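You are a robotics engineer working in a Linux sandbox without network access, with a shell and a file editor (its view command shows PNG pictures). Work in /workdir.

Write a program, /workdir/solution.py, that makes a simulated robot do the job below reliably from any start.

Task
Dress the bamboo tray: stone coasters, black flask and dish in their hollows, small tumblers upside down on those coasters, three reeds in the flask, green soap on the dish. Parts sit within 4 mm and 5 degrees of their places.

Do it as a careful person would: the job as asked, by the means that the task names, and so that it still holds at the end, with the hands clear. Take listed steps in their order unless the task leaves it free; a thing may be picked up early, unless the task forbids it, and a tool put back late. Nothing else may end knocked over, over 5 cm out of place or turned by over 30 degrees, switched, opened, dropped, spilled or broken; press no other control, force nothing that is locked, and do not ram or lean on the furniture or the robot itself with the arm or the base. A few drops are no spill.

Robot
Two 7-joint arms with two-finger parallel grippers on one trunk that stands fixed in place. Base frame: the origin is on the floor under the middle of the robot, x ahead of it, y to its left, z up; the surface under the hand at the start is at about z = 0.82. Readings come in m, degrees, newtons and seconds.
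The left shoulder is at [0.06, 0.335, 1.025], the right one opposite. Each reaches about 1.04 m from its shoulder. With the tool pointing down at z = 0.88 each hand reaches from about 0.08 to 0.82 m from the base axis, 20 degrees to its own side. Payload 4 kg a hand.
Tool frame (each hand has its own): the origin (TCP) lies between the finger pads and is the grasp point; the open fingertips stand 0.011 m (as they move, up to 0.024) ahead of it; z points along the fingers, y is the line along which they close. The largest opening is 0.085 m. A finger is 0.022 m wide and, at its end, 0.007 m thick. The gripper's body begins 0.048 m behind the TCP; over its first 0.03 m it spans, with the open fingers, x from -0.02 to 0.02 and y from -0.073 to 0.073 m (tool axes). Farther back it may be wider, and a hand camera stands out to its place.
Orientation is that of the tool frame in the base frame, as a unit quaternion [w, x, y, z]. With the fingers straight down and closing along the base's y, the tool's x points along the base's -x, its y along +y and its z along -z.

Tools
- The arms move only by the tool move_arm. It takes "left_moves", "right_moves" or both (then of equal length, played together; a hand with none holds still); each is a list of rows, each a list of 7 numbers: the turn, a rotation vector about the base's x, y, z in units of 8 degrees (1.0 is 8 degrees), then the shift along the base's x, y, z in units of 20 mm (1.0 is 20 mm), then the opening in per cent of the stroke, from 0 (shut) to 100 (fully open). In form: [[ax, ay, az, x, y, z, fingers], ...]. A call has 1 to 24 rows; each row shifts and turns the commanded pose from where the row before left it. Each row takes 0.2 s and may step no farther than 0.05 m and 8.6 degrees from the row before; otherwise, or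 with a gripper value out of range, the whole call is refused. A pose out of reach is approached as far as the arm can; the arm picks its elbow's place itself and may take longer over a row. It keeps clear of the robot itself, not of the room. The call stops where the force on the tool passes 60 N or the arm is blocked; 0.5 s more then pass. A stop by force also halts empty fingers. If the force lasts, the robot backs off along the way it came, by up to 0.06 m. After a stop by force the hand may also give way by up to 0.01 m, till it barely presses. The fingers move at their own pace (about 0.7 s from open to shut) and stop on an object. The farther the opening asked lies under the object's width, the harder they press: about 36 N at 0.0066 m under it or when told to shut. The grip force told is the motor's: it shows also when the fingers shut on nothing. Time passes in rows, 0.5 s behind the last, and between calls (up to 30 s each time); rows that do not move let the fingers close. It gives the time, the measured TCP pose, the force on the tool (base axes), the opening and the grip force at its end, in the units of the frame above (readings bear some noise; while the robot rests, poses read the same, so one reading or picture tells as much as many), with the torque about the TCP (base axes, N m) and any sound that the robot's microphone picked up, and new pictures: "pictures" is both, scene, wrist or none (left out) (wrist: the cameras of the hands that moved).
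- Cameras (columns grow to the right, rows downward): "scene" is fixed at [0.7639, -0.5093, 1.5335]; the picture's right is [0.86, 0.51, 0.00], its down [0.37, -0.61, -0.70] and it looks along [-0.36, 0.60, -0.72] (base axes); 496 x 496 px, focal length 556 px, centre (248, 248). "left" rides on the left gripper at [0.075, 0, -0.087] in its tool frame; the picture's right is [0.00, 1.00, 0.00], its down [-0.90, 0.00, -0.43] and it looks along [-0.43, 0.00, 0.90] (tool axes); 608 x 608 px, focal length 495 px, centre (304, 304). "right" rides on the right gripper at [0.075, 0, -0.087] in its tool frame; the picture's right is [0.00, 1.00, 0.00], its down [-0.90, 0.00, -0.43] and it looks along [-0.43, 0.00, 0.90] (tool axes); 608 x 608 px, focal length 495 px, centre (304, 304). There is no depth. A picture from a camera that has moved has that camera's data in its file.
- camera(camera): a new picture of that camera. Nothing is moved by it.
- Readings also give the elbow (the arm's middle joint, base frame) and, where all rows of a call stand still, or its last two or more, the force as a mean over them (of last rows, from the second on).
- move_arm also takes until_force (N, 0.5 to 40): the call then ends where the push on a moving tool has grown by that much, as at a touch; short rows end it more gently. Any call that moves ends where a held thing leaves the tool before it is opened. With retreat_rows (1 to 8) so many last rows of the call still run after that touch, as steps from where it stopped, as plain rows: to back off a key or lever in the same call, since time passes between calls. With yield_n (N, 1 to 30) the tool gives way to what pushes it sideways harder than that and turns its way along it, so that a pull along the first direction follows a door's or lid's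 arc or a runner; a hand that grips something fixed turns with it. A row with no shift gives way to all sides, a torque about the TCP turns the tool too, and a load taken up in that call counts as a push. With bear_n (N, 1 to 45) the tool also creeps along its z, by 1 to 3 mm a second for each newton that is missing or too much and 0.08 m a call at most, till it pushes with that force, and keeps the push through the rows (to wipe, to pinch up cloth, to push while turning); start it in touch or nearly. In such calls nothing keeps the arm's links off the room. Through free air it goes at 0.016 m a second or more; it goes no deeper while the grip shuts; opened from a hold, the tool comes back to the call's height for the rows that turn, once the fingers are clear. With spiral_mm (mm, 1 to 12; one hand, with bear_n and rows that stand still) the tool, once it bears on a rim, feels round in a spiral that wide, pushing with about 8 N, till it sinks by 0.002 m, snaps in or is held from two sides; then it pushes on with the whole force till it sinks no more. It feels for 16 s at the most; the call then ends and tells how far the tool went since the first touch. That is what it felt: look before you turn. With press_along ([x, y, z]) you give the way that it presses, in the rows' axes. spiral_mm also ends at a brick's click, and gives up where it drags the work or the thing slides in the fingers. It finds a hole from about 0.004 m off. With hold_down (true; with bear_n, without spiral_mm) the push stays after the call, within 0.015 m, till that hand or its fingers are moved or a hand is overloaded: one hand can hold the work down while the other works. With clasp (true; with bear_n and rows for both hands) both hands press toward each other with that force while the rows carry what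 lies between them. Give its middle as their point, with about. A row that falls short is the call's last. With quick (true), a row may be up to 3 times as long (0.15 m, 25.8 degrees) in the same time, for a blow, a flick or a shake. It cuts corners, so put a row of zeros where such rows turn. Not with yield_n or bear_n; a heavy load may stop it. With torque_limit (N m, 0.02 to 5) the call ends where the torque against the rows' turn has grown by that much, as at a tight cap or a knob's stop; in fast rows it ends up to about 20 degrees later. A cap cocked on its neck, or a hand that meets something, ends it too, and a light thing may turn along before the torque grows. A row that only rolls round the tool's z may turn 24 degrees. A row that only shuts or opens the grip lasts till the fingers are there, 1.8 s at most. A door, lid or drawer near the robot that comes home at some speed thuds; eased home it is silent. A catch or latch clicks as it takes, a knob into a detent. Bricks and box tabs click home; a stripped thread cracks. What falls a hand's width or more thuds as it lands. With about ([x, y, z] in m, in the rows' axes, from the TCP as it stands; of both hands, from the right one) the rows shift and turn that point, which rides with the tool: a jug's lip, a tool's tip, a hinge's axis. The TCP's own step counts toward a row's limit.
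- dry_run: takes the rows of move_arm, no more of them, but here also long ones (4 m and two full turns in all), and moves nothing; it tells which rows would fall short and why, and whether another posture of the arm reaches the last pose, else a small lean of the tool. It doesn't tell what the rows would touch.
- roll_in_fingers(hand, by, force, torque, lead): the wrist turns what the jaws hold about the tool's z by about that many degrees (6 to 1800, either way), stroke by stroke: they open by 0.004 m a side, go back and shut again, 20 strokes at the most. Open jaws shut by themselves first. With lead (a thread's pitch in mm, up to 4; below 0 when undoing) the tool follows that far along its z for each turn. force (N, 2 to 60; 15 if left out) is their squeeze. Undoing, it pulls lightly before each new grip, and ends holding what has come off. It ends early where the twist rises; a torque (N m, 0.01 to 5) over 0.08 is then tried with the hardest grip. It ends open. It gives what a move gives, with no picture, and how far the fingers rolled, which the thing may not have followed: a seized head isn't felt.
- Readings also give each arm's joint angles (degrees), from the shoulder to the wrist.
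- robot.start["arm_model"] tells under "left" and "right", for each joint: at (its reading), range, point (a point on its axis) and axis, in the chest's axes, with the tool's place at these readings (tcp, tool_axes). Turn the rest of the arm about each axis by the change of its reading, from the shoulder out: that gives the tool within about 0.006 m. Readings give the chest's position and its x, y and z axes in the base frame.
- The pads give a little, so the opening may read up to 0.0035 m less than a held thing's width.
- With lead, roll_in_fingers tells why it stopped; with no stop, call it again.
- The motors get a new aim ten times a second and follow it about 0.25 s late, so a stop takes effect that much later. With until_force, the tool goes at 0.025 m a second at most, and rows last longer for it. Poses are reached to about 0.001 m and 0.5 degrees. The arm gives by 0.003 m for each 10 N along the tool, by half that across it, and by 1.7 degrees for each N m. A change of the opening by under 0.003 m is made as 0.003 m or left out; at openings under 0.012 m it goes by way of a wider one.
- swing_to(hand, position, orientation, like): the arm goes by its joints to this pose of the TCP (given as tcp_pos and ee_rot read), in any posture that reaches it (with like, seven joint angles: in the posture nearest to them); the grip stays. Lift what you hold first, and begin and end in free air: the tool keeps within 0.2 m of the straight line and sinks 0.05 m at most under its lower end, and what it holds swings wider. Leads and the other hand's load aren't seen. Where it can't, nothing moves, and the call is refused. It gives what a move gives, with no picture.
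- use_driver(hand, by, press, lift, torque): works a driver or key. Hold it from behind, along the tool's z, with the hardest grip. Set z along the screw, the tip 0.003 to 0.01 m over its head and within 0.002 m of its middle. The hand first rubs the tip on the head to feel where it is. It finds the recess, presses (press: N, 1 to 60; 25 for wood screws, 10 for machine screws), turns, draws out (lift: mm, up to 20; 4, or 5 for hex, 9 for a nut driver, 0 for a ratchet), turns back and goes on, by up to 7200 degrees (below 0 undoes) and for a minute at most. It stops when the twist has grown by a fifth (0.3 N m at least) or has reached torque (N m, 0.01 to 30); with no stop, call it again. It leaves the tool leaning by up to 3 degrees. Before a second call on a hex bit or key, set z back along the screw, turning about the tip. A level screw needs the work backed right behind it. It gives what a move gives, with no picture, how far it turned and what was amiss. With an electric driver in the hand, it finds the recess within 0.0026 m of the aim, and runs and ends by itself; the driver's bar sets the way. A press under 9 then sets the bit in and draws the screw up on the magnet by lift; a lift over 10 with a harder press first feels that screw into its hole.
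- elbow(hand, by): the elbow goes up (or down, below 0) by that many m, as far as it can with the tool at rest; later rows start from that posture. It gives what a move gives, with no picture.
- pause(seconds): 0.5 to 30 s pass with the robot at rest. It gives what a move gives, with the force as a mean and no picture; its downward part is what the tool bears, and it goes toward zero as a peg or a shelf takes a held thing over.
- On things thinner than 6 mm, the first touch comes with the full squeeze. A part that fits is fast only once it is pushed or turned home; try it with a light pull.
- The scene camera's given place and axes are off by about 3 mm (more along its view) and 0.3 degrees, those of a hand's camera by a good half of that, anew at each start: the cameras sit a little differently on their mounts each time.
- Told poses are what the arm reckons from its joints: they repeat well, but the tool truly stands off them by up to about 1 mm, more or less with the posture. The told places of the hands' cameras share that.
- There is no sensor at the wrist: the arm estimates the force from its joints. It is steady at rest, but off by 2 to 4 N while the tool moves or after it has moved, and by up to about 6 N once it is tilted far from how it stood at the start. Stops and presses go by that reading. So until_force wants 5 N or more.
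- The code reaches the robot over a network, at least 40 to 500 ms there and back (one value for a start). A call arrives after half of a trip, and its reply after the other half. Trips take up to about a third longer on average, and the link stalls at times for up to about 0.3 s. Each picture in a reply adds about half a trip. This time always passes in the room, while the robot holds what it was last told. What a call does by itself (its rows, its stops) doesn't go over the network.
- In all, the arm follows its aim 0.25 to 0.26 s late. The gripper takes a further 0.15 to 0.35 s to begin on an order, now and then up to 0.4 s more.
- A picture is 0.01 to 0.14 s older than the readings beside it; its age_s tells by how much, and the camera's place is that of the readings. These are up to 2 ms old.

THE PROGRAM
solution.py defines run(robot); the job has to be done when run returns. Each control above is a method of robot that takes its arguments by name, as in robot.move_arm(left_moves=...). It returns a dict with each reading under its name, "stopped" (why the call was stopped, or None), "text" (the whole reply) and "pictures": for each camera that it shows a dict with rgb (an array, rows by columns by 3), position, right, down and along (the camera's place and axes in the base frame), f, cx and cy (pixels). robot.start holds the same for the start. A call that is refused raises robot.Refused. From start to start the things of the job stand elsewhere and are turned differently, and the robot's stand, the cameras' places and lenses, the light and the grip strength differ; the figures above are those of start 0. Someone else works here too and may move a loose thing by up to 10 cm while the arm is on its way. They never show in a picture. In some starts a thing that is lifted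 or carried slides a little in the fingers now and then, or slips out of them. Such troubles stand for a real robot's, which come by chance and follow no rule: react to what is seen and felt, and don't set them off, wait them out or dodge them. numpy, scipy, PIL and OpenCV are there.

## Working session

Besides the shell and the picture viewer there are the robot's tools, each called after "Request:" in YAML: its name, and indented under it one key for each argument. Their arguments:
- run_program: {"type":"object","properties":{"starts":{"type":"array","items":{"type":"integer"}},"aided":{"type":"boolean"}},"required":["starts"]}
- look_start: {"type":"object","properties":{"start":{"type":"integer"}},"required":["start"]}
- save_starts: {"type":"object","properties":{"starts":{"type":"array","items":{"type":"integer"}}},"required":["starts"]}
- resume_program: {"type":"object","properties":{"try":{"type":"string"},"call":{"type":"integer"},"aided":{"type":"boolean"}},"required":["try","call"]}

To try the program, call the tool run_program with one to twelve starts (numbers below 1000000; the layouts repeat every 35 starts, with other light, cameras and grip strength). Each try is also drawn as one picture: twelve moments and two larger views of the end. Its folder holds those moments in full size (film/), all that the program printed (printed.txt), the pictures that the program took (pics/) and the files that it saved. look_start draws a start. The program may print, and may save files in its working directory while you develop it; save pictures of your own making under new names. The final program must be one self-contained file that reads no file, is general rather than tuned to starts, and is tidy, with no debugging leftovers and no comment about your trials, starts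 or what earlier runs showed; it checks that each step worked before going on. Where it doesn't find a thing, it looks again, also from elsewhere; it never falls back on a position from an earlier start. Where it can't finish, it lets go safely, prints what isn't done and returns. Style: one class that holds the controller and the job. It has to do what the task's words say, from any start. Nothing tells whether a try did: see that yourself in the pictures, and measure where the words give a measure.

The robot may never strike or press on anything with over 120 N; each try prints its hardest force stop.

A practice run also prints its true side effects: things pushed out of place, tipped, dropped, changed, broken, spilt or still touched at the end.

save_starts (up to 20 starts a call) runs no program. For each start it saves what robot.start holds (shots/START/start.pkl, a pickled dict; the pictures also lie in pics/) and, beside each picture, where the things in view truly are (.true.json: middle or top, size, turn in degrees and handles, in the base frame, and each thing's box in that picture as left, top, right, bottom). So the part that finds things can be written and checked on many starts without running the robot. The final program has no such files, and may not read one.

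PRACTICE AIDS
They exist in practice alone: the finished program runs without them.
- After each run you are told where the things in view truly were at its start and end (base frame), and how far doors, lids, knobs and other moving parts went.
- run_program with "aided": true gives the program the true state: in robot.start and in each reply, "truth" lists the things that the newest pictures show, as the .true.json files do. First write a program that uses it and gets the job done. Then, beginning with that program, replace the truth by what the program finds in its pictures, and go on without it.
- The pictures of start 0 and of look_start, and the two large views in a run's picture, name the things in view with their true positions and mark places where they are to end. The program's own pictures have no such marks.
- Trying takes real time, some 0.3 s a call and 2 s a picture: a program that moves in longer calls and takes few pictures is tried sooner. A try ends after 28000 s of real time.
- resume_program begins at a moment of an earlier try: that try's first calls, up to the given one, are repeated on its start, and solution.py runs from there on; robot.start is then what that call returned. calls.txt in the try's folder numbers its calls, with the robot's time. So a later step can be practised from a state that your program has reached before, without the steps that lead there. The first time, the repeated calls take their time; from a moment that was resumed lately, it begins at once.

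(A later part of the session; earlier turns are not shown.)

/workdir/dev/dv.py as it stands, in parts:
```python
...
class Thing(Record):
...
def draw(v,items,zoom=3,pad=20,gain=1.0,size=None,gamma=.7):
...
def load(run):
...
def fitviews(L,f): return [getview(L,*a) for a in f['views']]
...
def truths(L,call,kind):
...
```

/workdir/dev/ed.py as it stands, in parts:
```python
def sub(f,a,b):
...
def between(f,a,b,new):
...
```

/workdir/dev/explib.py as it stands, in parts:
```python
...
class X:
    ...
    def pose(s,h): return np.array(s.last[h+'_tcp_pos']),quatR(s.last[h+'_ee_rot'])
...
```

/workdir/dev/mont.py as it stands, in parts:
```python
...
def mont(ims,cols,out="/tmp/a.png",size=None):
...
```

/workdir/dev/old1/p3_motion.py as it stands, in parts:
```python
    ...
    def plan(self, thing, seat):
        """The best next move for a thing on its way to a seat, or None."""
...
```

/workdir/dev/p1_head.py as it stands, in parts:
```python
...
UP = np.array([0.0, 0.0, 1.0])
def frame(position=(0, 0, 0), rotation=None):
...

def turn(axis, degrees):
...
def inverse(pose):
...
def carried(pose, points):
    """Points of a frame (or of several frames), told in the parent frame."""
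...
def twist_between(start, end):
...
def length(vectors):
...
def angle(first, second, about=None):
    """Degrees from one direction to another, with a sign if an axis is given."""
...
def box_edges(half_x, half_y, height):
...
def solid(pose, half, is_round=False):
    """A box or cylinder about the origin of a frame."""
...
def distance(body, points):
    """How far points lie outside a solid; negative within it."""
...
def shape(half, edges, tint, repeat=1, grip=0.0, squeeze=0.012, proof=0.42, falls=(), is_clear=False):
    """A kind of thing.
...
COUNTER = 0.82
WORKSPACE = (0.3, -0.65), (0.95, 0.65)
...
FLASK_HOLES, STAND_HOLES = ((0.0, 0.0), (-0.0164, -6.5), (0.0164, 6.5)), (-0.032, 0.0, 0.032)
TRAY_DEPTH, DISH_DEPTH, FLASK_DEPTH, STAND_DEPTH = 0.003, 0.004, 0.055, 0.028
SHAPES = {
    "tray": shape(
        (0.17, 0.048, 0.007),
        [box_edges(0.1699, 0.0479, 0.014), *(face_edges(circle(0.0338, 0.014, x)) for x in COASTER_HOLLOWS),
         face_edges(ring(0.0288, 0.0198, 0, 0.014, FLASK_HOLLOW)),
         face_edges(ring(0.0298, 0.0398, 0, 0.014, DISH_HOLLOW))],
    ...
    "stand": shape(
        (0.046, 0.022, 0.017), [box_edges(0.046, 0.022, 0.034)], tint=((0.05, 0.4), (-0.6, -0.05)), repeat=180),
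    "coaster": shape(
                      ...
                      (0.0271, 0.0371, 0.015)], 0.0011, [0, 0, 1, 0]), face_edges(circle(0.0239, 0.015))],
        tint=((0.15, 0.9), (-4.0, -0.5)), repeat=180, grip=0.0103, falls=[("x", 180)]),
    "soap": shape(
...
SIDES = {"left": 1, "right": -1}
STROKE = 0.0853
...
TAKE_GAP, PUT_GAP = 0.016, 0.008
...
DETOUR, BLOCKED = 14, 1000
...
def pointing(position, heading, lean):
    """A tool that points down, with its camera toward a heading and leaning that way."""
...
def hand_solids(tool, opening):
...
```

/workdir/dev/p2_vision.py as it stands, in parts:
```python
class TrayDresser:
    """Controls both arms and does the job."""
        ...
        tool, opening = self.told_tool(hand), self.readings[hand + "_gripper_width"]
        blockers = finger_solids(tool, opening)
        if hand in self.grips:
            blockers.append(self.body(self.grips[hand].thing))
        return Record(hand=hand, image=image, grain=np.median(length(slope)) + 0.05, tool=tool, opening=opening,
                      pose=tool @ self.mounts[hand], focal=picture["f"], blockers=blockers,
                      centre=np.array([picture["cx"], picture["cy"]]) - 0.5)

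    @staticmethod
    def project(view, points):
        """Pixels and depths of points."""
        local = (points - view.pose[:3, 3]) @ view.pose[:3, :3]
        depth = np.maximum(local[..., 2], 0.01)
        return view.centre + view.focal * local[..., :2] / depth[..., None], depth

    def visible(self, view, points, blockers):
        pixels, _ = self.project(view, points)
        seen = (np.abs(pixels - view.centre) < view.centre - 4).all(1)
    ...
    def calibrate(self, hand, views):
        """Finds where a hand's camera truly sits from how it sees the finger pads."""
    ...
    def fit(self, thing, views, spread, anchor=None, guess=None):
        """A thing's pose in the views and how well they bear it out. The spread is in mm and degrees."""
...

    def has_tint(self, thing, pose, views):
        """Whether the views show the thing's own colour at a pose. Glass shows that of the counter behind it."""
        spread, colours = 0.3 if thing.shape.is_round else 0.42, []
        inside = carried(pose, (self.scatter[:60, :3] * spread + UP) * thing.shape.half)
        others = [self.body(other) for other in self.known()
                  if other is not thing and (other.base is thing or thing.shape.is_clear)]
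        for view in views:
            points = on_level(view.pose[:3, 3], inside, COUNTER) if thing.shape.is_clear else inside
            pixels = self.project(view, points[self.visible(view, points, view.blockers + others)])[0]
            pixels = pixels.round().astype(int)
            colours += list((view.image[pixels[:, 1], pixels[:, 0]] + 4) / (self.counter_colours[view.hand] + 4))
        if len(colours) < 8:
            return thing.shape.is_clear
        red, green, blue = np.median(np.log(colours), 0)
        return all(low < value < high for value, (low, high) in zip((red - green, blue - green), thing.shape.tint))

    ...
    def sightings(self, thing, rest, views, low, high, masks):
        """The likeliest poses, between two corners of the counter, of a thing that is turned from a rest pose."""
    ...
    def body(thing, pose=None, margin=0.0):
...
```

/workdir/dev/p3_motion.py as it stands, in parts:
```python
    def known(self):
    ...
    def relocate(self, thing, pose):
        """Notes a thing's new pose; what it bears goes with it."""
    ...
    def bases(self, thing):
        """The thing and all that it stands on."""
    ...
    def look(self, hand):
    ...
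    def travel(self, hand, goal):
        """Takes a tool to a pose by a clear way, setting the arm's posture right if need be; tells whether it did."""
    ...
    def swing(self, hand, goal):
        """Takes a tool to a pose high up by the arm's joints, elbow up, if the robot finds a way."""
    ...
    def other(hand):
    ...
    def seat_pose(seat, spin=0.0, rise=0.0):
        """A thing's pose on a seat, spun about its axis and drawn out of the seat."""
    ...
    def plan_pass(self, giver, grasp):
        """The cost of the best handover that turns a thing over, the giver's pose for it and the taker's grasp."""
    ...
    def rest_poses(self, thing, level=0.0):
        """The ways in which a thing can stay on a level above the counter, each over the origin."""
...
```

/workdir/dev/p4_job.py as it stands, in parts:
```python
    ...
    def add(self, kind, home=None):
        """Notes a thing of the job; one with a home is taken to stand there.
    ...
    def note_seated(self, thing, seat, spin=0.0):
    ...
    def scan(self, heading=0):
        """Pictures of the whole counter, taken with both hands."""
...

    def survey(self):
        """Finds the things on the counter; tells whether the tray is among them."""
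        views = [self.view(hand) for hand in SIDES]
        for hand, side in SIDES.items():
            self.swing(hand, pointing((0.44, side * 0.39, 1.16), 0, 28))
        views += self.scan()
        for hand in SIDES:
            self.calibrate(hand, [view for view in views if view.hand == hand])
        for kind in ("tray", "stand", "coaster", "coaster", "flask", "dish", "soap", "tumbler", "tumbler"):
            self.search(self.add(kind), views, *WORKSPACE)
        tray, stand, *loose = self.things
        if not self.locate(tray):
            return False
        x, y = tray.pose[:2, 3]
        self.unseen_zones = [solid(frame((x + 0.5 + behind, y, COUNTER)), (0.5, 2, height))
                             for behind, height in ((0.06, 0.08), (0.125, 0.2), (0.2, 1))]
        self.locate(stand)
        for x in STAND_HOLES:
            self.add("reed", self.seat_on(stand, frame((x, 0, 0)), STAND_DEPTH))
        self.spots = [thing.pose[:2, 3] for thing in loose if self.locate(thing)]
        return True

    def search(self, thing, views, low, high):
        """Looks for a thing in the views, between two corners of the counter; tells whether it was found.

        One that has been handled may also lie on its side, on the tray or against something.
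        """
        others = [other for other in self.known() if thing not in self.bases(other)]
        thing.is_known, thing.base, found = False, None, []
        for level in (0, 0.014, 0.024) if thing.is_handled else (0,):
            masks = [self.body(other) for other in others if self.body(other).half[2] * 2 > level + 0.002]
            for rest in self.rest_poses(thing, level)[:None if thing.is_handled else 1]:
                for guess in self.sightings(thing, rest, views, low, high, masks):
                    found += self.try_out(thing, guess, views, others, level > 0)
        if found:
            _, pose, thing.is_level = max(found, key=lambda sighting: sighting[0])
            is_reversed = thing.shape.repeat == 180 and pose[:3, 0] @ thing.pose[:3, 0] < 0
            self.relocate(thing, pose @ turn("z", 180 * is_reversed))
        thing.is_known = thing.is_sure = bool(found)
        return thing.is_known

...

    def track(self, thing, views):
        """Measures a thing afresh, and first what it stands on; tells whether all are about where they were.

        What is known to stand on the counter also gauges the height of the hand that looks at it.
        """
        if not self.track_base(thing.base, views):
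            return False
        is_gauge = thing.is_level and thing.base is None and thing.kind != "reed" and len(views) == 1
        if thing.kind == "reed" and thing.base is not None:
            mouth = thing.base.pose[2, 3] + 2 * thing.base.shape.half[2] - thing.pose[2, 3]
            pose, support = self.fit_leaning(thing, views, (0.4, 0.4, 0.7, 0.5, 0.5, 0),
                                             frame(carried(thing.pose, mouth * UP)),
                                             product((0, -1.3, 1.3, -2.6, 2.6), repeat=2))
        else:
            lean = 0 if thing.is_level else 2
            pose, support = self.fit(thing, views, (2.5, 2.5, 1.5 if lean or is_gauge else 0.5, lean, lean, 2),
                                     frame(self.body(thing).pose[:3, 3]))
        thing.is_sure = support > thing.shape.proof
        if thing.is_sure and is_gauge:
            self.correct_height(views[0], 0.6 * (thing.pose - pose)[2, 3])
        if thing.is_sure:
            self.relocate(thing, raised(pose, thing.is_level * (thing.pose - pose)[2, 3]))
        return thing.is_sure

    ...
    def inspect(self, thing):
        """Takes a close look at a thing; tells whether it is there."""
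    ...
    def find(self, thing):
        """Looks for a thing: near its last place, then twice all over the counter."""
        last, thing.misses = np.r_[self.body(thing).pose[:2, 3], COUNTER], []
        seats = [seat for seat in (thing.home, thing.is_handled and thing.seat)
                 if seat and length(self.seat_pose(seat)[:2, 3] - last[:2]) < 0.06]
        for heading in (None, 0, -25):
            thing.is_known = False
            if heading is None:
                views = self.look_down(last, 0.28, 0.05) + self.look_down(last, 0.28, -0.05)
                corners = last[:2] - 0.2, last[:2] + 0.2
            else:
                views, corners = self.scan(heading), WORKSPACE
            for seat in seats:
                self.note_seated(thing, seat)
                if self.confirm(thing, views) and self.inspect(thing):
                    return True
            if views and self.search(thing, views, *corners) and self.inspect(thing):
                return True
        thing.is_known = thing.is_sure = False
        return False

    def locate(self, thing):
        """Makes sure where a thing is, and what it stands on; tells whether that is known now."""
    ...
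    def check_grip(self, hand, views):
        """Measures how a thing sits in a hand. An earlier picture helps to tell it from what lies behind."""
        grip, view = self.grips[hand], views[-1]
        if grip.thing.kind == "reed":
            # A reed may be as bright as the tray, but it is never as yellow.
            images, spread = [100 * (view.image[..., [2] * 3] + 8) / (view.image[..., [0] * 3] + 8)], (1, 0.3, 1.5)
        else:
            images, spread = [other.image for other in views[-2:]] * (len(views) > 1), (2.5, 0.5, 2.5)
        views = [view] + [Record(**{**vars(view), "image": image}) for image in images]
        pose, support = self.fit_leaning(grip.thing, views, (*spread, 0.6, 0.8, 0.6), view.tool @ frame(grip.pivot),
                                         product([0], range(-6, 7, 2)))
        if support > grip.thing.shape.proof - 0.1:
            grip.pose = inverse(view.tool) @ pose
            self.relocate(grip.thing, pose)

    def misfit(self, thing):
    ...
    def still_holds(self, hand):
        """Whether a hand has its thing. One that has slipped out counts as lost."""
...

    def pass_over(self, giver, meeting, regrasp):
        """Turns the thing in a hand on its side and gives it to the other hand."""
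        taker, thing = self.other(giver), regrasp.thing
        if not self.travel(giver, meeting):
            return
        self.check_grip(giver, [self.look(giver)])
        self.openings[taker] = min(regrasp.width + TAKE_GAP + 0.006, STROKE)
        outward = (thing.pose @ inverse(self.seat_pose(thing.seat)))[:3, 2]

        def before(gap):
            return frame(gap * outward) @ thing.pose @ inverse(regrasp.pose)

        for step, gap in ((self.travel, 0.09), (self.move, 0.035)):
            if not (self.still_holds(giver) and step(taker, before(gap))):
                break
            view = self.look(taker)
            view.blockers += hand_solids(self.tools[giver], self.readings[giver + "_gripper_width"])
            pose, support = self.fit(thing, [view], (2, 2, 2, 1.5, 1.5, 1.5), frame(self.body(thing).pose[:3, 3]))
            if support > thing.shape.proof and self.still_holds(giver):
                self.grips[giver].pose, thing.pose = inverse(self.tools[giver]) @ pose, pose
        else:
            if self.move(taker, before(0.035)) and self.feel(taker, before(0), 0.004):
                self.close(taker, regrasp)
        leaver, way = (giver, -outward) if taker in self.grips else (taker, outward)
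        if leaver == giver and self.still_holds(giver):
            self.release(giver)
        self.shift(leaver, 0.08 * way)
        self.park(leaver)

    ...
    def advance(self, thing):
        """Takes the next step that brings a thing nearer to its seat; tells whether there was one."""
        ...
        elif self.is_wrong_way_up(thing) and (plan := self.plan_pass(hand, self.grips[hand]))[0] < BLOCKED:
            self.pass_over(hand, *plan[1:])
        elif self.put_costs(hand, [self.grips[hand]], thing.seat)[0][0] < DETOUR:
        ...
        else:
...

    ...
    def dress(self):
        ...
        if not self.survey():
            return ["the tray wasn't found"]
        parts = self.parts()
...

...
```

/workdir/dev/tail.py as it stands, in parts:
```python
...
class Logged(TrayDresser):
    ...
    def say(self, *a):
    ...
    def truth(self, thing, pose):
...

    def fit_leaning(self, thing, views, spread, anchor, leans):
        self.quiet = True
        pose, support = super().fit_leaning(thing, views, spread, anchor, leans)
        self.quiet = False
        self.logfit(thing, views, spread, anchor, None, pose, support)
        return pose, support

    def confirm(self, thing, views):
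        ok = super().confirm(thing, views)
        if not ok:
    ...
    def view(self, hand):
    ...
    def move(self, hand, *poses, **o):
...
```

```bash
cd /workdir && sed -n 96,135p runs/017_start46/dev.log | cut -c1-200; sed -n 50,64p runs/017_start25/dev.log | cut -c1-200; sed -n 34,56p runs/017_start102/dev.log | cut -c1-160
```

```text
139 381.1 plan tumbler right cost 1.1 w 56 at [461.6 234.1 820. ] az 60 lean 10
139 381.1 pick right tumbler
143 397.0    fit tumbler 0.65 [-0.9 -0.5 -0.2] [ 0.  0. -0.] tilt 0.0 E[-0.4  0.6 -0.2] T0
145 399.8    fit tumbler 0.66 [ 0.  -0.1 -0.1] [-0.   0.  -0.4] tilt 0.0 E[-0.3  0.5 -0.1] T0
147 403.9    feel True [-0.1 -0.1  0.2] F [0.5, -1.1, -0.6]
148 406.2    fingers right 43.6 -> 0.0553 33.3 [0.9, -1.3, 0.2]
149 408.7 pass_over right  tumbler
151 414.6    fit tumbler* 0.38 [-4.7 -0.3  2.4] [ 0.5 -2.   0.1] tilt 90.5 E[8.9 1.5 6.8] T78
153 421.2    fit tumbler* 0.46 [ 3.5 -2.1 -1.5] [-1.1 -0.1  0.3] tilt 89.3 E[12.4 -0.6  5.2] T78
155 424.0    fit tumbler* 0.36 [-2.2  0.8  0.3] [-0.3  0.1  1.9] tilt 89.0 E[10.1  0.2  5.5] T78
157 428.4    feel True [ 0.2  0.6 -0.4] F [-4.7, 0.1, -0.6]
158 428.4 !! SLIP [[0.55, 0.0737, 1.1283]]
158 430.5    fingers left 43.6 -> 0.0461 0.2 [-4.9, 0.9, -0.5]
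159 433.0    fingers left 71.6 -> 0.0716 0.1 [-5.3, 1.4, -0.7]
161 439.4 !! set_aside right
161 439.4 put right 
163 449.9    fit tumbler* 0.32 [2.7 0.8 5.9] [0.2 0.4 0.1] tilt 0.6 E[22.   1.9 -3.6] T34
165 453.5    fit tumbler* 0.27 [-0.1  0.2  0.6] [ 0.   0.5 -0. ] tilt 0.8 E[21.8  1.3 -3.5] T34
168 460.9    feel False [ 1.1 -0.   9.8] F [1.6, 2.4, -1.0]
169 463.1    fingers right 63.6 -> 0.0636 0.0 [0.8, 1.0, -0.9]
171 466.7    fit tumbler 0.14 [-0.5  2.4  0. ] [-0.  -0.   0.1] tilt 0.0 E[49.   7.4  0. ] T0
171 466.7 !! confirm failed tumbler views 1 tint True
171 466.7 !! inspect tumbler
173 469.9    fit tumbler 0.12 [-0.6 -3.4  0.1] [ 0.  -0.   0.1] tilt 0.0 E[48.9  1.6  0.1] T0
173 469.9 !! confirm failed tumbler views 1 tint True
173 469.9 !! find tumbler
177 476.8 !! search tumbler True [462.5 123.9 820. ] tilt 0 E[-0.5  0.9  0. ] T0
177 476.8 !! inspect tumbler
179 501.5    fit tumbler 0.61 [-0.1 -0.2  1.5] [ 0.  -0.   0.1] tilt 0.0 E[-0.6  0.7  1.5] T0
179 501.5    height right -0.9
179 501.5 plan tumbler right cost 0.8 w 56 at [462.4 123.7 820. ] az 0 lean 10
179 501.5 pick right tumbler
181 505.8    fit tumbler 0.72 [ 1.  -0.1 -0.3] [ 0.  0. -0.] tilt 0.0 E[ 0.4  0.5 -0.3] T0
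183 508.6    fit tumbler 0.70 [-0.1 -0.1 -0.4] [ 0.  0. -0.] tilt 0.0 E[ 0.3  0.4 -0.4] T0
185 512.7    feel True [-0.  -0.4 -0.7] F [0.9, 0.6, 0.8]
186 515.2    fingers right 43.6 -> 0.0547 32.9 [1.7, 0.8, 0.3]
187 517.6 pass_over right  tumbler
189 523.2    fit tumbler* 0.57 [-0.6  0.1 -0.4] [-0.3  0.4 -0. ] tilt 90.0 E[ 0.1  0.8 -0.1] T90
191 529.8    fit tumbler* 0.58 [0.9 0.2 1.2] [-0.   0.1 -0.7] tilt 89.9 E[1.1 1.  1.1] T90
193 532.7    fit tumbler* 0.58 [0.4 0.2 0.1] [-0.   0.2 -0.2] tilt 89.9 E[1.5 1.2 1.2] T90
 76 196.8 pick right dish
 78 202.0    fit dish 0.94 [-0.1 -0.3  0.5] [0.  0.  0.2] tilt 0.0 E[ 0.1 -0.2  1. ] T0
 80 204.8    fit dish 0.90 [-0.2 -0.1  0.3] [-0.  -0.  -0.1] tilt 0.0 E[-0.1 -0.2  0.8] T0
 82 208.1    feel True [-0.4  0.1  0.3] F [1.5, -1.3, 1.2]
 83 210.3    fingers right 64.0 -> 0.076 42.7 [1.5, -1.1, 1.8]
 84 212.6 put right 
 85 212.6 !! SLIP [[0.6174, -0.3089, 0.941]]
 85 212.6 !! TEXT heard: thud
 85 215.0 !! move right False miss [ -68.2 -131.7    0.2] [  -0.4   -0.1 -100. ] q [-11.6  34.6 -25.2  82.8  20.7  57.3 -28.2] model [  9.4  50.3   0.   48.4  10.   79.8 -82.4]
 85 215.0 !! put ended holding
 85 215.0 !! find dish
 89 221.4 !! search dish True [ 588.8 -302.9  820. ] tilt 0 E[0.8 0.1 0.5] T0
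 89 221.4 !! inspect dish
 91 242.6    fit dish 0.99 [-0.3  0.1  0.1] [-0. -0. -0.] tilt 0.0 E[0.5 0.2 0.6] T0
 91 242.6 plan dish right cost 3.0 w 76 at [ 588.5 -302.8  820. ] az -22 lean 10
 54 140.7    fit coaster 0.72 [-0.2 -0.3  0.3] [0. 0. 0.] tilt 0.0 E[-1.1 -0.9  0.8] T0
 54 140.7    misfit coaster 0.14
 54 140.7 !!plan flask right cost 15.9 w 36 at [658.7 -75.7 820. ] az 104 lean 0
 54 140.7 pick right flask
 59 156.2    fit flask 0.81 [ 1.6 -0.  -0.7] [ 0.  -0.  -0.3] tilt 0.0 E[ 0.3 -0.8 -0.7] T0
 61 158.4    fit flask 0.75 [-0.3 -0.1 -0.5] [ 0.  -0.   0.1] tilt 0.0 E[-0.  -0.8 -0.5] T0
 63 162.5    feel True [-0.6 -0.1 -0.8] F [-0.8, -1.3, -0.5]
 64 164.7    fingers right 33.0 -> 0.0358 16.7 [-3.0, 0.5, -0.9]
 65 166.9 !! set_aside right
 65 166.9 put right 
 67 170.9    fit flask* 0.75 [-0.3  0.1 -0.3] [-0.2  0.7 -0.2] tilt 0.6 E[ 0.4 -0.6  0.2] T0
 69 173.9    fit flask* 0.70 [ 0.  0. -0.] [-0.1  0.  -0.1] tilt 0.1 E[-0.  -0.5 -0.6] T0
 71 178.8    feel False [0.3 0.  6.9] F [-0.1, -0.8, 0.7]
 72 180.6    fingers right 44.0 -> 0.0435 0.0 [0.2, -0.5, 0.7]
 74 183.7    fit flask 0.78 [ 0.3 -0.6  0.2] [ 0.  -0.  -0.1] tilt 0.0 E[-0.  -1.4  0.2] T0
 74 183.7 plan flask right cost 1.7 w 54 at [659.  -76.4 820. ] az -30 lean 18
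 74 183.7 pick right flask
 76 189.8    fit flask 0.73 [0.  0.5 0.8] [ 0.   0.  -0.1] tilt 0.0 E[ 0.  -0.8  0.8] T0
 78 191.8    fit flask 0.69 [ 0.1  0.2 -0.3] [ 0.   0.  -0.1] tilt 0.0 E[ 0.1 -0.6 -0.3] T0
 80 195.9    feel True [-0.7  0.3  0.3] F [-0.1, -0.3, 1.2]
 81 198.1    fingers right 51.0 -> 0.0541 16.9 [0.8, -0.4, 0.5]
 82 200.3 put right 
 84 204.3    fit flask* 0.74 [0.4 0.1 1.1] [ 0.1 -0.5 -0.3] tilt 0.5 E[ 0.5 -0.6 -0.5] T0
```

```bash
cd /workdir/dev && cat > k6.py <<'E'
from dv import *
L=load('017_start46')
ims=[]
for f in L.fits:
    if f['kind']=='tumbler' and f['call'] in(151,153,155,163,165,189):
        v=fitviews(L,f)[0]; ims.append(draw(v,[(SHAPES['tumbler'].edges,f['pose'],True)],size=520,pad=50,gain=1.1))
        print(f['call'],truths(L,f['call'],'tumbler'))
for i in range(148,160): r=L.calls[i][2]; print(i,r['right_gripper_width'],r['right_finger_force'],r['right_force'],r['right_moment'],r['stopped'])
mont(ims,3)
E
python k6.py; cat h1.py
```

```text
151 [{'name': 'small tumbler', 'centre': [0.541, 0.037, 1.125], 'size': [0.056, 0.055, 0.078], 'yaw': -154.0, 'tilt': 78, 'foot_top_z': [1.081, 1.169]}, {'name': 'small tumbler', 'centre': [0.672, 0.186, 0.881], 'size': [0.056, 0.055, 0.078], 'yaw': -112.0, 'tilt': 180, 'foot_top_z': [0.842, 0.92]}]
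153 [{'name': 'small tumbler', 'centre': [0.541, 0.037, 1.125], 'size': [0.056, 0.055, 0.078], 'yaw': -154.0, 'tilt': 78, 'foot_top_z': [1.081, 1.169]}, {'name': 'small tumbler', 'centre': [0.672, 0.186, 0.881], 'size': [0.056, 0.055, 0.078], 'yaw': -112.0, 'tilt': 180, 'foot_top_z': [0.842, 0.92]}]
155 [{'name': 'small tumbler', 'centre': [0.541, 0.037, 1.125], 'size': [0.056, 0.055, 0.078], 'yaw': -154.0, 'tilt': 78, 'foot_top_z': [1.081, 1.169]}, {'name': 'small tumbler', 'centre': [0.672, 0.186, 0.881], 'size': [0.056, 0.055, 0.078], 'yaw': -112.0, 'tilt': 180, 'foot_top_z': [0.842, 0.92]}]
163 [{'name': 'small tumbler', 'centre': [0.494, 0.126, 0.957], 'size': [0.056, 0.055, 0.078], 'yaw': 153.0, 'tilt': 34, 'foot_top_z': [0.903, 1.01]}, {'name': 'small tumbler', 'centre': [0.672, 0.186, 0.881], 'size': [0.056, 0.055, 0.078], 'yaw': -112.0, 'tilt': 180, 'foot_top_z': [0.842, 0.92]}]
165 [{'name': 'small tumbler', 'centre': [0.491, 0.127, 0.87], 'size': [0.056, 0.055, 0.078], 'yaw': 153.0, 'tilt': 34, 'foot_top_z': [0.817, 0.924]}, {'name': 'small tumbler', 'centre': [0.672, 0.186, 0.881], 'size': [0.056, 0.055, 0.078], 'yaw': -112.0, 'tilt': 180, 'foot_top_z': [0.842, 0.92]}]
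189 [{'name': 'small tumbler', 'centre': [0.556, 0.036, 1.129], 'size': [0.056, 0.055, 0.078], 'yaw': -176.0, 'tilt': 90, 'foot_top_z': [1.093, 1.166]}, {'name': 'small tumbler', 'centre': [0.672, 0.186, 0.881], 'size': [0.056, 0.055, 0.078], 'yaw': -112.0, 'tilt': 180, 'foot_top_z': [0.842, 0.92]}]
148 0.0553 33.3 [0.9, -1.3, 0.2] [0.14, 0.02, 0.08] None
149 0.0553 32.9 [0.5, 0.6, -2.1] [-0.22, 0.0, -0.18] None
150 0.0571 33.0 [1.2, 0.8, 0.0] [-0.63, 0.01, 0.18] None
151 0.0571 33.0 [1.2, 0.6, -0.3] [-0.6, 0.0, 0.18] None
152 0.0571 33.5 [-0.8, 1.5, -2.3] [-0.26, -0.02, -0.09] None
153 0.0571 32.8 [-0.7, 1.6, -2.2] [-0.27, -0.03, -0.08] None
154 0.0571 32.5 [0.7, 1.6, -3.7] [-0.07, -0.09, 0.05] None
155 0.0571 32.7 [0.8, 1.7, -3.7] [-0.08, -0.09, 0.06] None
156 0.0571 32.2 [2.3, 1.6, -1.7] [-0.29, -0.16, 0.31] None
157 0.0571 32.9 [2.2, 1.6, -3.8] [0.05, -0.04, 0.31] None
158 0.0556 32.9 [0.8, -0.3, -1.7] [-0.35, -0.18, 0.15] stopped in row 4 (left hand): the held thing left the tool; the commanded pose is now the measured one
159 0.0556 32.4 [0.7, 0.8, -1.5] [-0.48, -0.1, 0.1] None
# in-hand fits against the truth: the first fit of each hold
from dv import *
np.set_printoptions(precision=1)
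R={}
for r in sorted(sum((glob.glob('/workdir/runs/%s*'%a) for a in sys.argv[1:]),[])):
    L=load(r); last=(None,None,-9)
    for f in L.fits:
        if f['held'] and f['views'][-1][1]==f['held']:
            S=SHAPES[f['kind']]; c0,c1=(carried(f[k],S.half[2]*UP) for k in('start','pose')); T=truths(L,f['call'],f['kind'])
            if not T: continue
            t=min(T,key=lambda t:length(c1-t['centre'])); first=last[:2]!=(f['name'],f['held']) or f['call']-last[2]>14; last=(f['name'],f['held'],f['call'])
            tl=[angle(f[k][:3,2],UP) for k in('start','pose')]; d=twist_between(np.eye(4),inverse(f['anchor'])@f['pose']@inverse(f['start'])@f['anchor'])
            R.setdefault(f['kind'],[]).append(np.degrees(d[4]))
            if abs(np.degrees(d[4]))>1.5 or abs(tl[1]-t['tilt'])>1.5 or abs(tl[0]-t['tilt'])>1.5 or length(d[:3])>.0025:
                print(r[14:],f['call'],f['kind'],'1st'*first,'%.2f'%f['support'],'d',d[[0,2]]*1000,'%.1f'%np.degrees(d[4]),'tilt %.1f>%.1f T%d'%(*tl,t['tilt']),'E0',(c0-t['centre'])*1000,'E1',(c1-t['centre'])*1000)
print({k:(len(x),round(np.std(x),2)) for k,x in R.items()})
```

View /tmp/a.png

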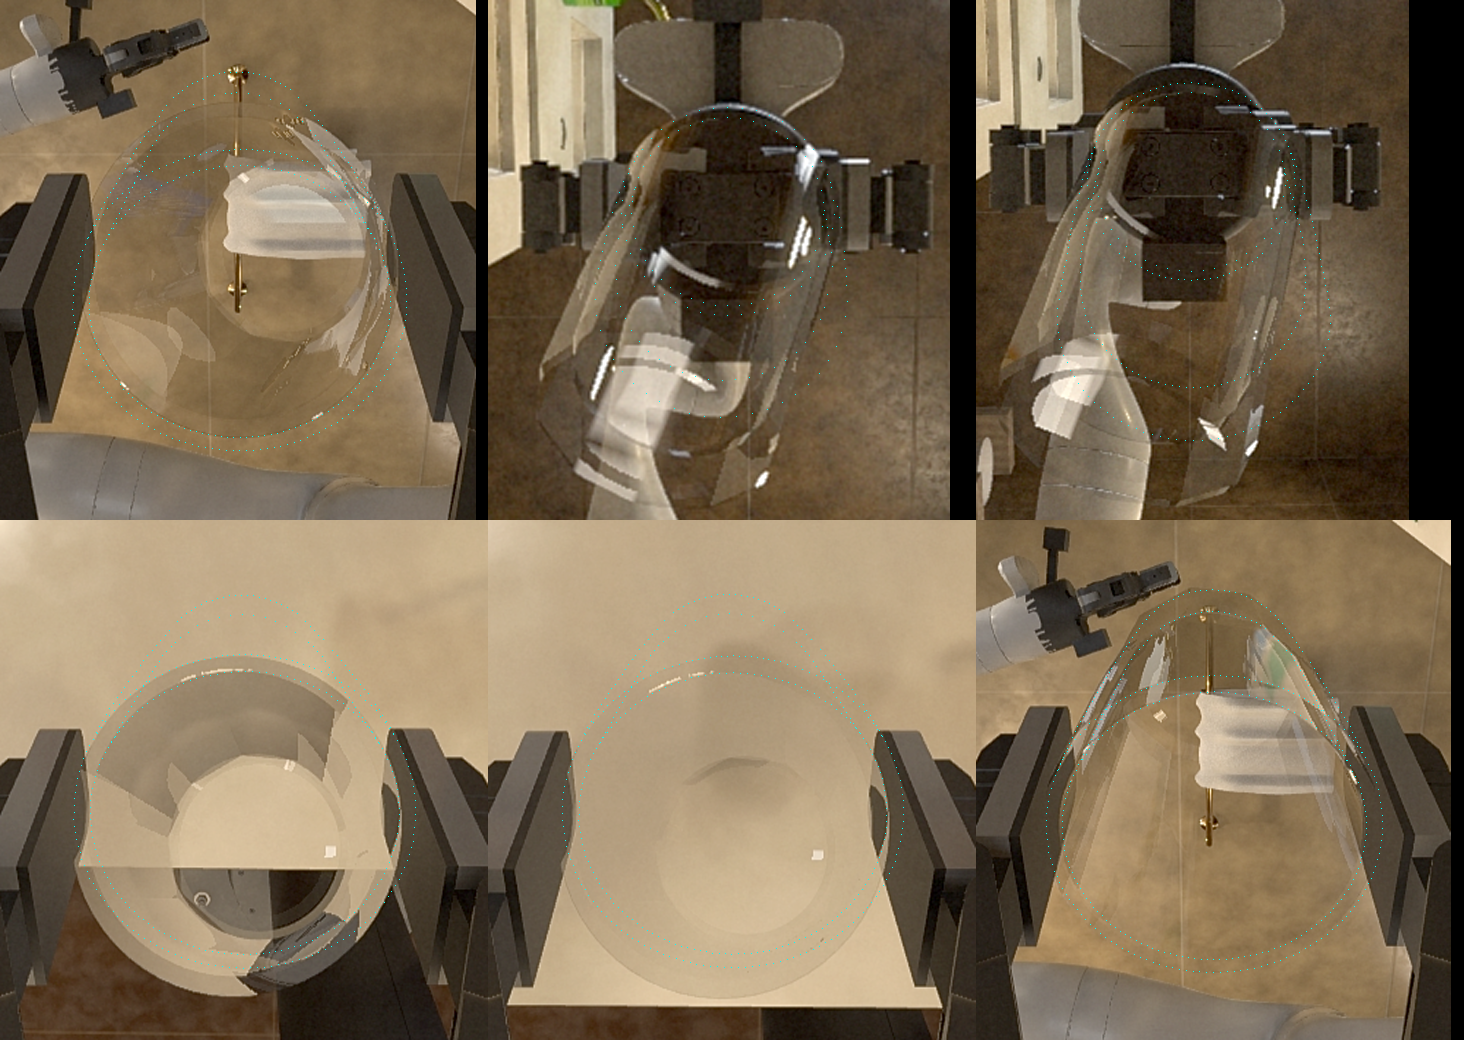

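```bash
cd /workdir/dev && cat > k7.py <<'E'
from dv import *
np.set_printoptions(precision=1)
def setup(L,f):
    D=TrayDresser(Record(start=L.calls[0][2])); V=fitviews(L,f)
    th=Thing(kind=f['kind'],shape=SHAPES[f['kind']],base=None,pose=f['start'],is_known=True)
    D.holder=lambda t:f['held']; D.known=lambda:[]
    return D,th,V
def wide(D,th,V,anchor,spread,leans):
    fits=[D.fit(th,V,spread,anchor,anchor@turn('xy',l)@inverse(anchor)@th.pose) for l in leans]
    return sorted(fits,key=lambda x:-x[1])
if __name__=='__main__':
    L=load('017_start46')
    ims=[]
    for f in L.fits:
        if f['kind']=='tumbler' and f['call'] in(151,163,165,189):
            D,th,V=setup(L,f); V=V[:1]
            t=truths(L,f['call'],'tumbler')[0]
            for spread,leans in(((4,1.5,4,3,3,1),list(product((0,-10,10),range(-36,37,6)))),((3,2,3,4,4,1),list(product((0,-10,10),range(-32,33,8))))):
                t0=time.time(); W=wide(D,th,V,f['anchor'],spread,leans)
                for p,s in W[:2]:
                    d=twist_between(np.eye(4),inverse(f['anchor'])@p@inverse(f['start'])@f['anchor'])
                    print(f['call'],'%.2f -> %.2f'%(f['support'],s),d[:3]*1000,np.degrees(d[3:]),'E',(D.body(th,p).pose[:3,3]-t['centre'])*1000,'tilt %.0f T%d'%(angle(p[:3,2],UP),t['tilt']),'%.1fs'%(time.time()-t0))
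            ims.append(draw(V[0],[(th.shape.edges,W[0][0],True)],size=520,pad=30,gain=1.1))
    mont(ims,4)
E
python k7.py
```

```text
151 0.38 -> 0.70 [-3.6  0.6  5.6] [-13.  -24.5  -1.8] E [ 0.2  0.5 -0.5] tilt 77 T78 3.3s
151 0.38 -> 0.70 [-3.3  0.7  5.6] [-13.2 -23.6  -1.6] E [ 0.8  0.6 -0.6] tilt 77 T78 3.3s
151 0.38 -> 0.72 [-3.3  0.6  5.6] [-13.4 -23.7  -1.7] E [ 0.8  0.6 -0.6] tilt 77 T78 2.5s
151 0.38 -> 0.70 [-3.5  0.7  5.5] [-13.1 -24.5  -1.6] E [ 0.3  0.5 -0.5] tilt 77 T78 2.5s
163 0.32 -> 0.82 [-4.1 -0.3  6.7] [ -4.4 -33.7   0.7] E [-0.4  1.1 -0.5] tilt 34 T34 3.4s
163 0.32 -> 0.81 [-4.1 -0.4  6.9] [ -4.2 -32.5   0.6] E [ 0.1  1.2 -1. ] tilt 33 T34 3.4s
163 0.32 -> 0.82 [-4.1 -0.3  6.7] [ -5.2 -33.2   1. ] E [-0.2  0.8 -0.6] tilt 34 T34 2.4s
163 0.32 -> 0.81 [-4.  -0.1  6.8] [ -5.4 -32.   -3.4] E [ 0.6 -0.5 -1. ] tilt 33 T34 2.4s
165 0.27 -> 0.62 [-3.  -1.5  0.2] [ -6.2 -33.7  -3.6] E [-0.3 -1.3  0.5] tilt 34 T34 3.4s
165 0.27 -> 0.62 [-3.1 -1.5  0.3] [ -6.4 -32.2  -3.2] E [ 0.3 -1.3 -0. ] tilt 33 T34 3.4s
165 0.27 -> 0.63 [-3.1 -1.4  0.3] [ -5.8 -32.6  -3.6] E [ 0.1 -1.1  0. ] tilt 33 T34 2.4s
165 0.27 -> 0.61 [-3.2 -1.6  0.4] [ -3.7 -32.8   0.7] E [-0.2  1.2 -0.2] tilt 33 T34 2.4s
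189 0.57 -> 0.57 [-0.5 -0.4 -0.4] [-0.3  0.5  0. ] E [0.2 0.8 0.4] tilt 90 T90 3.4s
189 0.57 -> 0.57 [-0.6 -0.4 -0.4] [-0.4  0.5  0.1] E [0.2 0.8 0.4] tilt 90 T90 3.4s
189 0.57 -> 0.57 [-0.5 -0.4 -0.4] [-0.5  0.6  0. ] E [0.2 0.8 0.3] tilt 90 T90 2.4s
189 0.57 -> 0.57 [-0.6 -0.4 -0.4] [-0.3  0.5 -0. ] E [0.2 0.8 0.4] tilt 90 T90 2.4s
```

```bash
cd /workdir/dev && mkdir -p old4 && cp p[1-4]_*.py tail.py old4/ && cat ed.py && cat > e1.py <<'E'
from ed import *
between(V,'    def fit_leaning(','    def has_tint(','''    def fit_leaning(self, thing, views, spread, anchor, leans):
        """The best of the fits that begin from leans about an anchor's x and y. More lean needs more proof."""
        def merit(fit):
            return fit[1] - 0.85 * min(length(twist_between(thing.pose, fit[0])[3:]), 0.12)

        return max((self.fit(thing, views, spread, anchor, anchor @ turn("xy", lean) @ inverse(anchor) @ thing.pose)
                    for lean in leans), key=merit)

''')
sub(J,'''        pose, support = self.fit_leaning(grip.thing, views, (*spread, 0.6, 0.8, 0.6), view.tool @ frame(grip.pivot),
                                         product([0], range(-6, 7, 2)))
        if support > grip.thing.shape.proof - 0.1:
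            grip.pose = inverse(view.tool) @ pose
            self.relocate(grip.thing, pose)
''','''        pivot = view.tool @ frame(grip.pivot)
        pose, support = self.fit_leaning(thing, views, (*spread, 0.6, 0.8, 0.6), pivot, product([0], range(-6, 7, 2)))
        if support < thing.shape.proof + 0.14:
            cocked = self.fit_leaning(thing, views, (3, 1.5, 4, 4, 4, 2), pivot, product((0, -10, 10), range(-32, 33, 8)))
            if cocked[1] > max(support + 0.1, thing.shape.proof):
                pose, support = cocked
        if support > thing.shape.proof - 0.1:
            grip.pose = inverse(view.tool) @ pose
            self.relocate(thing, pose)
''')
sub(J,'''        grip, view = self.grips[hand], views[-1]
        if grip.thing.kind == "reed":''','''        grip, thing, view = self.grips[hand], self.grips[hand].thing, views[-1]
        if thing.kind == "reed":''')
E
python e1.py; cat > k8.py <<'E'
from k7 import *
import multiprocessing as mp
def job(r):
    L=load(r); out=[]; prev=None
    F=[f for f in L.fits if f['held'] and f['views'][-1][1]==f['held']]
    for n,f in enumerate(F):
        if (n+len(r))%2 and f['support']>.55: prev=f; continue
        D,th,V=setup(L,f); v=V[0]
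        if th.kind=='reed': images=[100*(v.image[...,[2]*3]+8)/(v.image[...,[0]*3]+8)]
        elif len(V)>1: images=[fitviews(L,prev)[0].image,v.image]
        else: images=[]
        V=[v]+[Record(**{**vars(v),'image':i}) for i in images]
        O=[Record(**o) for o in f['others']]; D.known=lambda:O; B=TrayDresser.body
        D.body=lambda t,pose=None,margin=0.:t if hasattr(t,'half') else B(t,pose,margin)
        p,s=D.fit_leaning(th,V,(3,1.5,4,4,4,2),f['anchor'],product((0,-10,10),range(-32,33,8)))
        d=twist_between(np.eye(4),inverse(f['anchor'])@p@inverse(f['pose'])@f['anchor'])
        out.append((th.kind,float(f['support']),float(s),d[:3]*1000,np.degrees(d[3:]),r[14:],f['call'])); prev=f
    return out
if __name__=='__main__':
    R=sum(mp.Pool(2).map(job,[d for d in sorted(glob.glob('/workdir/runs/017_start*')) if '27' not in d]),[])
    for k in SHAPES:
        r=sorted([x for x in R if x[0]==k],key=lambda x:x[1]-x[2])
        if r: print(k,len(r),'far',sum(length(x[4][:2])>4 for x in r))
        for x in r[:5]: print('   %.2f -> %.2f'%x[1:3],*x[3:])
E
OMP_NUM_THREADS=1 timeout 570 python k8.py
```

```text
def sub(f,a,b):
    s=open('/workdir/dev/'+f).read(); assert s.count(a)==1,(f,s.count(a),a); open('/workdir/dev/'+f,'w').write(s.replace(a,b))
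def between(f,a,b,new):
    s=open('/workdir/dev/'+f).read(); assert s.count(a)==1,(f,a); i=s.index(a); j=s.index(b,i+1); open('/workdir/dev/'+f,'w').write(s[:i]+new+s[j:])
H,V,M,J='p1_head.py','p2_vision.py','p3_motion.py','p4_job.py'
coaster 18 far 0
   0.68 -> 0.71 [-0.2  1.2  0.3] [3.6 0.3 0.2] 017_start18 32
   0.72 -> 0.74 [-0.2  0.1  0.4] [ 0.3 -0.9  1.1] 017_start21 50
   0.72 -> 0.74 [-0.5 -0.   1.6] [ 0.3  0.  -0.8] 017_start23 49
   0.73 -> 0.74 [-0.1 -0.   0.2] [ 0.1  0.1 -1. ] 017_start86 33
   0.72 -> 0.73 [-0.3 -0.1  0.9] [-0.6  0.6  0.7] 017_start46 32
flask 10 far 0
   0.77 -> 0.78 [-0.5  0.   1.6] [0. 0. 0.] 017_start26 69
   0.75 -> 0.76 [0.  0.  0.7] [-0.1 -0.1 -0. ] 017_start102 67
   0.73 -> 0.74 [-0.2  0.   1.3] [0. 0. 0.] 017_start46 71
   0.79 -> 0.80 [-0.  0. -0.] [0.  0.1 0. ] 017_start18 71
   0.81 -> 0.81 [-0.3  0.   0.2] [-0.  0. -0.] 017_start36 72
dish 10 far 0
   0.84 -> 0.84 [-0.1  0.1  0.6] [-0.2 -0.4 -0.3] 017_start86 87
   0.71 -> 0.72 [-0.3 -0.   0.9] [-0.   0.2 -0.1] 017_start46 104
   0.76 -> 0.77 [-0.3  0.   0.9] [-0.  -0.1 -0. ] 017_start21 87
   0.76 -> 0.76 [-0.8 -0.   0.9] [ 0.  -0.1  0. ] 017_start36 93
   0.57 -> 0.57 [-0.2 -0.   1.2] [0.  0.1 0. ] 017_start23 97
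soap 9 far 1
   0.72 -> 0.81 [-1.1  0.3  3.5] [ 8.  -9.1 -0.2] 017_start102 246
   0.71 -> 0.77 [-1.9  0.2  3.5] [3.4 1.5 0.5] 017_start23 244
   0.88 -> 0.89 [-0.9 -0.   1.9] [-0.3 -0.3 -0. ] 017_start21 232
   0.85 -> 0.85 [-1.  -0.   2.1] [ 0.2 -0.4  0. ] 017_start25 248
   0.76 -> 0.77 [-0.7 -0.1  1.5] [-0.7 -0.4 -0.2] 017_start36 232
tumbler 32 far 3
   0.32 -> 0.81 [-3.2 -1.6  0.5] [ -6.3 -32.5  -2.4] 017_start46 163
   0.27 -> 0.69 [-2.8 -1.7 -0. ] [ -5.5 -33.1  -1.9] 017_start46 165
   0.38 -> 0.71 [1.9 0.4 5. ] [-13.3 -21.8  -2.5] 017_start46 151
   0.58 -> 0.59 [-0.  0.  0.] [ 0.1 -0.   0.4] 017_start36 137
   0.54 -> 0.55 [ 0.1 -0.1 -0.1] [0.  0.1 0.3] 017_start18 133
reed 13 far 0
   0.58 -> 0.60 [0.  0.1 0.3] [ 0.  -0.1 -0. ] 017_start26 202
   0.72 -> 0.74 [ 0.6  0.1 -0.3] [-0.  -0.1 -0. ] 017_start21 188
   0.69 -> 0.70 [ 1.2 -0.2 -0.9] [ 0.  -0.1 -0. ] 017_start18 183
   0.57 -> 0.57 [0.4 0.  0.3] [ 0.  -0.1  0. ] 017_start46 218
   0.61 -> 0.61 [-0.2  0.3  0.7] [ 0.  -0.1  0.1] 017_start102 223
```

```bash
cd /workdir/dev && cat > e2.py <<'E'
from ed import *
between(J,'    def survey(self):','    def track(self','''    def survey(self):
        """Finds the things on the counter; tells whether the tray and the reeds' stand are among them."""
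        views = [self.view(hand) for hand in SIDES]
        for hand, side in SIDES.items():
            self.swing(hand, pointing((0.44, side * 0.39, 1.16), 0, 28))
        views += self.scan()
        for hand in SIDES:
            self.calibrate(hand, [view for view in views if view.hand == hand])
        for kind in ("tray", "stand", "coaster", "coaster", "flask", "dish", "soap", "tumbler", "tumbler"):
            thing = self.add(kind)
            for place in self.search(thing, views, *WORKSPACE)[:1]:
                self.note_found(thing, place)
        tray, stand, *loose = self.things
        for x in STAND_HOLES:
            self.add("reed", self.seat_on(stand, frame((x, 0, 0)), STAND_DEPTH))
        if not (self.locate(stand) and self.locate(tray)):
            return False
        x, y = tray.pose[:2, 3]
        self.unseen_zones = [solid(frame((x + 0.5 + behind, y, COUNTER)), (0.5, 2, height))
                             for behind, height in ((0.06, 0.08), (0.125, 0.2), (0.2, 1))]
        self.spots = [thing.pose[:2, 3] for thing in loose if self.locate(thing)]
        return True

    def search(self, thing, views, low, high):
        """The places where the views show a thing, between two corners of the counter, the likeliest first.

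        One that has been handled may also lie on its side, on the tray or against something.
        """
        others = [other for other in self.known() if thing not in self.bases(other)]
        thing.is_known, thing.base, places = False, None, []
        for level in (0, 0.014, 0.024) if thing.is_handled else (0,):
            masks = [self.body(other) for other in others if self.body(other).half[2] * 2 > level + 0.002]
            for rest in self.rest_poses(thing, level)[:None if thing.is_handled else 1]:
                for guess in self.sightings(thing, rest, views, low, high, masks):
                    places += self.try_out(thing, guess, views, others, level > 0)
        places.sort(key=lambda place: -place.merit)
        return [place for rank, place in enumerate(places)
                if all(length((place.pose - better.pose)[:3, 3]) > 0.015 for better in places[:rank])]

    def try_out(self, thing, guess, views, others, needs_support):
        """The places near a guess at which the thing can be. One that few of the views show has less merit."""
        filling = (self.scatter[:, :3] * 0.35 + UP) * thing.shape.half

        def gap(pose):
            return min((distance(self.body(other), carried(pose, filling)).min() for other in others), default=1)

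        is_near, places = thing.is_handled and gap(guess) < 0.016, []
        if gap(guess) < (-0.012 if is_near else -0.002) or (needs_support and not is_near):
            return places
        for lean in (0, 6) if is_near else (0,):
            pose, support = self.fit(thing, views, (2, 2, lean / 2, lean, lean, 2),
                                     frame(self.body(thing, guess).pose[:3, 3]), guess)
            if support > 0.88 * thing.shape.proof and gap(pose) > -0.002 and self.has_tint(thing, pose, views):
                is_usual = pose[2, 2] > 0.9 and not thing.shape.is_clear
                witnesses = sum(self.visible(view, carried(pose, filling), view.blockers).mean() for view in views)
                merit = support + 0.06 * is_usual - lean / 100 - 0.3 / (witnesses + 0.1)
                places.append(Record(merit=merit, pose=pose, is_level=not lean))
        return places

''')
sub(J,'''    @staticmethod
    def seat_on(''','''    def note_found(self, thing, place):
        is_reversed = thing.shape.repeat == 180 and place.pose[:3, 0] @ thing.pose[:3, 0] < 0
        self.relocate(thing, place.pose @ turn("z", 180 * is_reversed))
        thing.is_known, thing.is_sure, thing.is_level = True, place.merit > thing.shape.proof + 0.1, place.is_level

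    @staticmethod
    def seat_on(''')
sub(J,'''            if views and self.search(thing, views, *corners) and self.inspect(thing):
                return True
''','''            for place in self.search(thing, views, *corners)[:3]:
                self.note_found(thing, place)
                if self.inspect(thing):
                    return True
''')
sub(J,'''["the tray wasn't found"]''','''["the tray and the reeds weren't both found"]''')
sub(J,'''        pivot = view.tool @ frame(grip.pivot)
''','''        pivot, proof = view.tool @ frame(grip.pivot), thing.shape.proof
''')
sub(J,'''        if support < thing.shape.proof + 0.14:
            cocked = self.fit_leaning(thing, views, (3, 1.5, 4, 4, 4, 2), pivot, product((0, -10, 10), range(-32, 33, 8)))
            if cocked[1] > max(support + 0.1, thing.shape.proof):
                pose, support = cocked
        if support > thing.shape.proof - 0.1:
''','''        if support < proof + 0.17:
            leans = product((0, -10, 10), range(-32, 33, 8))
            cocked, cocked_support = self.fit_leaning(thing, views, (3, 1.5, 4, 4, 4, 2), pivot, leans)
            if cocked_support > max(support + 0.1, proof):
                pose, support = cocked, cocked_support
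        if support > proof - 0.1:
''')
between(J,'    def pass_over(','        else:\n            if self.move(taker, before(0.035))','''    def pass_over(self, giver, meeting):
        """Turns the thing in a hand on its side and gives it to the other hand."""
        taker, grip = self.other(giver), self.grips[giver]
        if not self.travel(giver, meeting):
            return
        self.check_grip(giver, [self.look(giver)])
        thing, (cost, meeting, regrasp) = grip.thing, self.plan_pass(giver, grip)
        if cost >= BLOCKED or not self.travel(giver, meeting):
            return
        self.openings[taker] = min(regrasp.width + TAKE_GAP + 0.006, STROKE)
        outward = (thing.pose @ inverse(self.seat_pose(thing.seat)))[:3, 2]

        def before(gap):
            return frame(gap * outward) @ thing.pose @ inverse(regrasp.pose)

        for step, gap in ((self.travel, 0.09), (self.move, 0.035)):
            if not (self.still_holds(giver) and step(taker, before(gap))):
                break
            view = self.look(taker)
            view.blockers += hand_solids(self.tools[giver], self.readings[giver + "_gripper_width"])
            pose, support = self.fit(thing, [view], (2, 2, 2, 1.5, 1.5, 1.5), frame(self.body(thing).pose[:3, 3]))
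            if support > thing.shape.proof + 0.1:
                grip.pose, thing.pose = inverse(self.tools[giver]) @ pose, pose
            else:
                self.check_grip(giver, [self.look(giver)])
''')
sub(J,'self.pass_over(hand, *plan[1:])','self.pass_over(hand, plan[1])')
sub(H,'''        (0.046, 0.022, 0.017), [box_edges(0.046, 0.022, 0.034)], tint=((0.05, 0.4), (-0.6, -0.05)), repeat=180),''','''        (0.046, 0.022, 0.017), [box_edges(0.046, 0.022, 0.034)], tint=((0.05, 0.4), (-0.6, -0.05)), repeat=180,
        proof=0.48),''')
sub(H,'repeat=180, grip=0.0103, falls','repeat=180, grip=0.0103, proof=0.48, falls')
E
python e2.py; sed -n 120,200p tail.py
```

```text
def traced(name):
    def method(self, *a, **k):
        def short(x):
            if isinstance(x, Record):
                return getattr(x, 'kind', None) or getattr(getattr(x, 'thing', None), 'kind', '')
            return x if isinstance(x, (str, bool, type(None))) else ''
        if name not in ('route', 'search'):
            self.say('!! ' * (name in ('find', 'set_aside', 'inspect', 'unwind')) + name, *[short(x) for x in a])
        result = getattr(TrayDresser, name)(self, *a, **k)
        if name == 'search':
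            self.say('!! ' * (len(self.robot.calls) > 22 or not result) + 'search', a[0].kind, result, a[0].pose[:3, 3] * 1000, 'tilt %.0f' % angle(a[0].pose[:3, 2], UP), self.truth(a[0], a[0].pose))
        elif result is None and name == 'route' or result is False:
            self.say('!!', name, '->', result)
        elif name == 'put' and a[0] in self.grips:
            self.say('!! put ended holding')
        return result
    setattr(Logged, name, method)


for _name in ('route', 'search', 'pick', 'put', 'pass_over', 'find', 'inspect', 'set_aside', 'review', 'unwind'):
    traced(_name)


def run(robot):
    d = Logged(Spy(robot, lambda *a: d.say(*a)))
    d.out, d.fits = open('dev.log', 'w'), []
    try:
        d.work()
        d.say('END')
    except Exception:
        d.say(traceback.format_exc())
        print(traceback.format_exc()[-300:])
    pickle.dump(dict(calls=d.robot.calls, fits=[{k: ([(c, h, p, [vars(b) for b in B]) for c, h, p, B in v] if k == 'views' else v)
                                                 for k, v in f.items()} for f in d.fits], mounts=d.mounts), open('log.pkl', 'wb'))
```

```bash
cd /workdir/dev && cat > e3.py <<'E'
from ed import *
sub(J,'''            for seat in seats:
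                self.note_seated(thing, seat)''','''            if not views:
                continue
            for seat in seats:
                self.note_seated(thing, seat)''')
sub('tail.py',"""            self.say('!! ' * (len(self.robot.calls) > 22 or not result) + 'search', a[0].kind, result, a[0].pose[:3, 3] * 1000, 'tilt %.0f' % angle(a[0].pose[:3, 2], UP), self.truth(a[0], a[0].pose))""",
"""            self.say('!! ' * (len(self.robot.calls) > 24 or not result) + 'search', a[0].kind, *['%.2f %s t%.0f %s;' % (p.merit, p.pose[:3, 3] * 1000, angle(p.pose[:3, 2], UP), self.truth(a[0], p.pose) * (i == 0)) for i, p in enumerate(result[:3])])""")
sub('tail.py',"(name in ('find', 'set_aside', 'inspect', 'unwind'))","(name in ('find', 'set_aside', 'unwind') or name == 'inspect' and a[0].is_handled)")
E
python e3.py && sh mk.sh && cat bang.sh mk.sh
```

```text
# usage: bang.sh 011 [maxlines]
for d in /workdir/runs/$1*; do echo "== $(basename $d) $(tail -1 $d/dev.log | cut -c1-60)"; grep -n '!!\|Error\|line ' $d/dev.log | cut -c1-${3:-150} | head -${2:-25}; done
cd /workdir/dev
cat p1_head.py p2_vision.py p3_motion.py p4_job.py > final.py
if [ "$1" = final ]; then cp final.py ../solution.py; else cat final.py tail.py > ../solution.py; fi
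python -c "import ast;ast.parse(open('/workdir/solution.py').read())"
```

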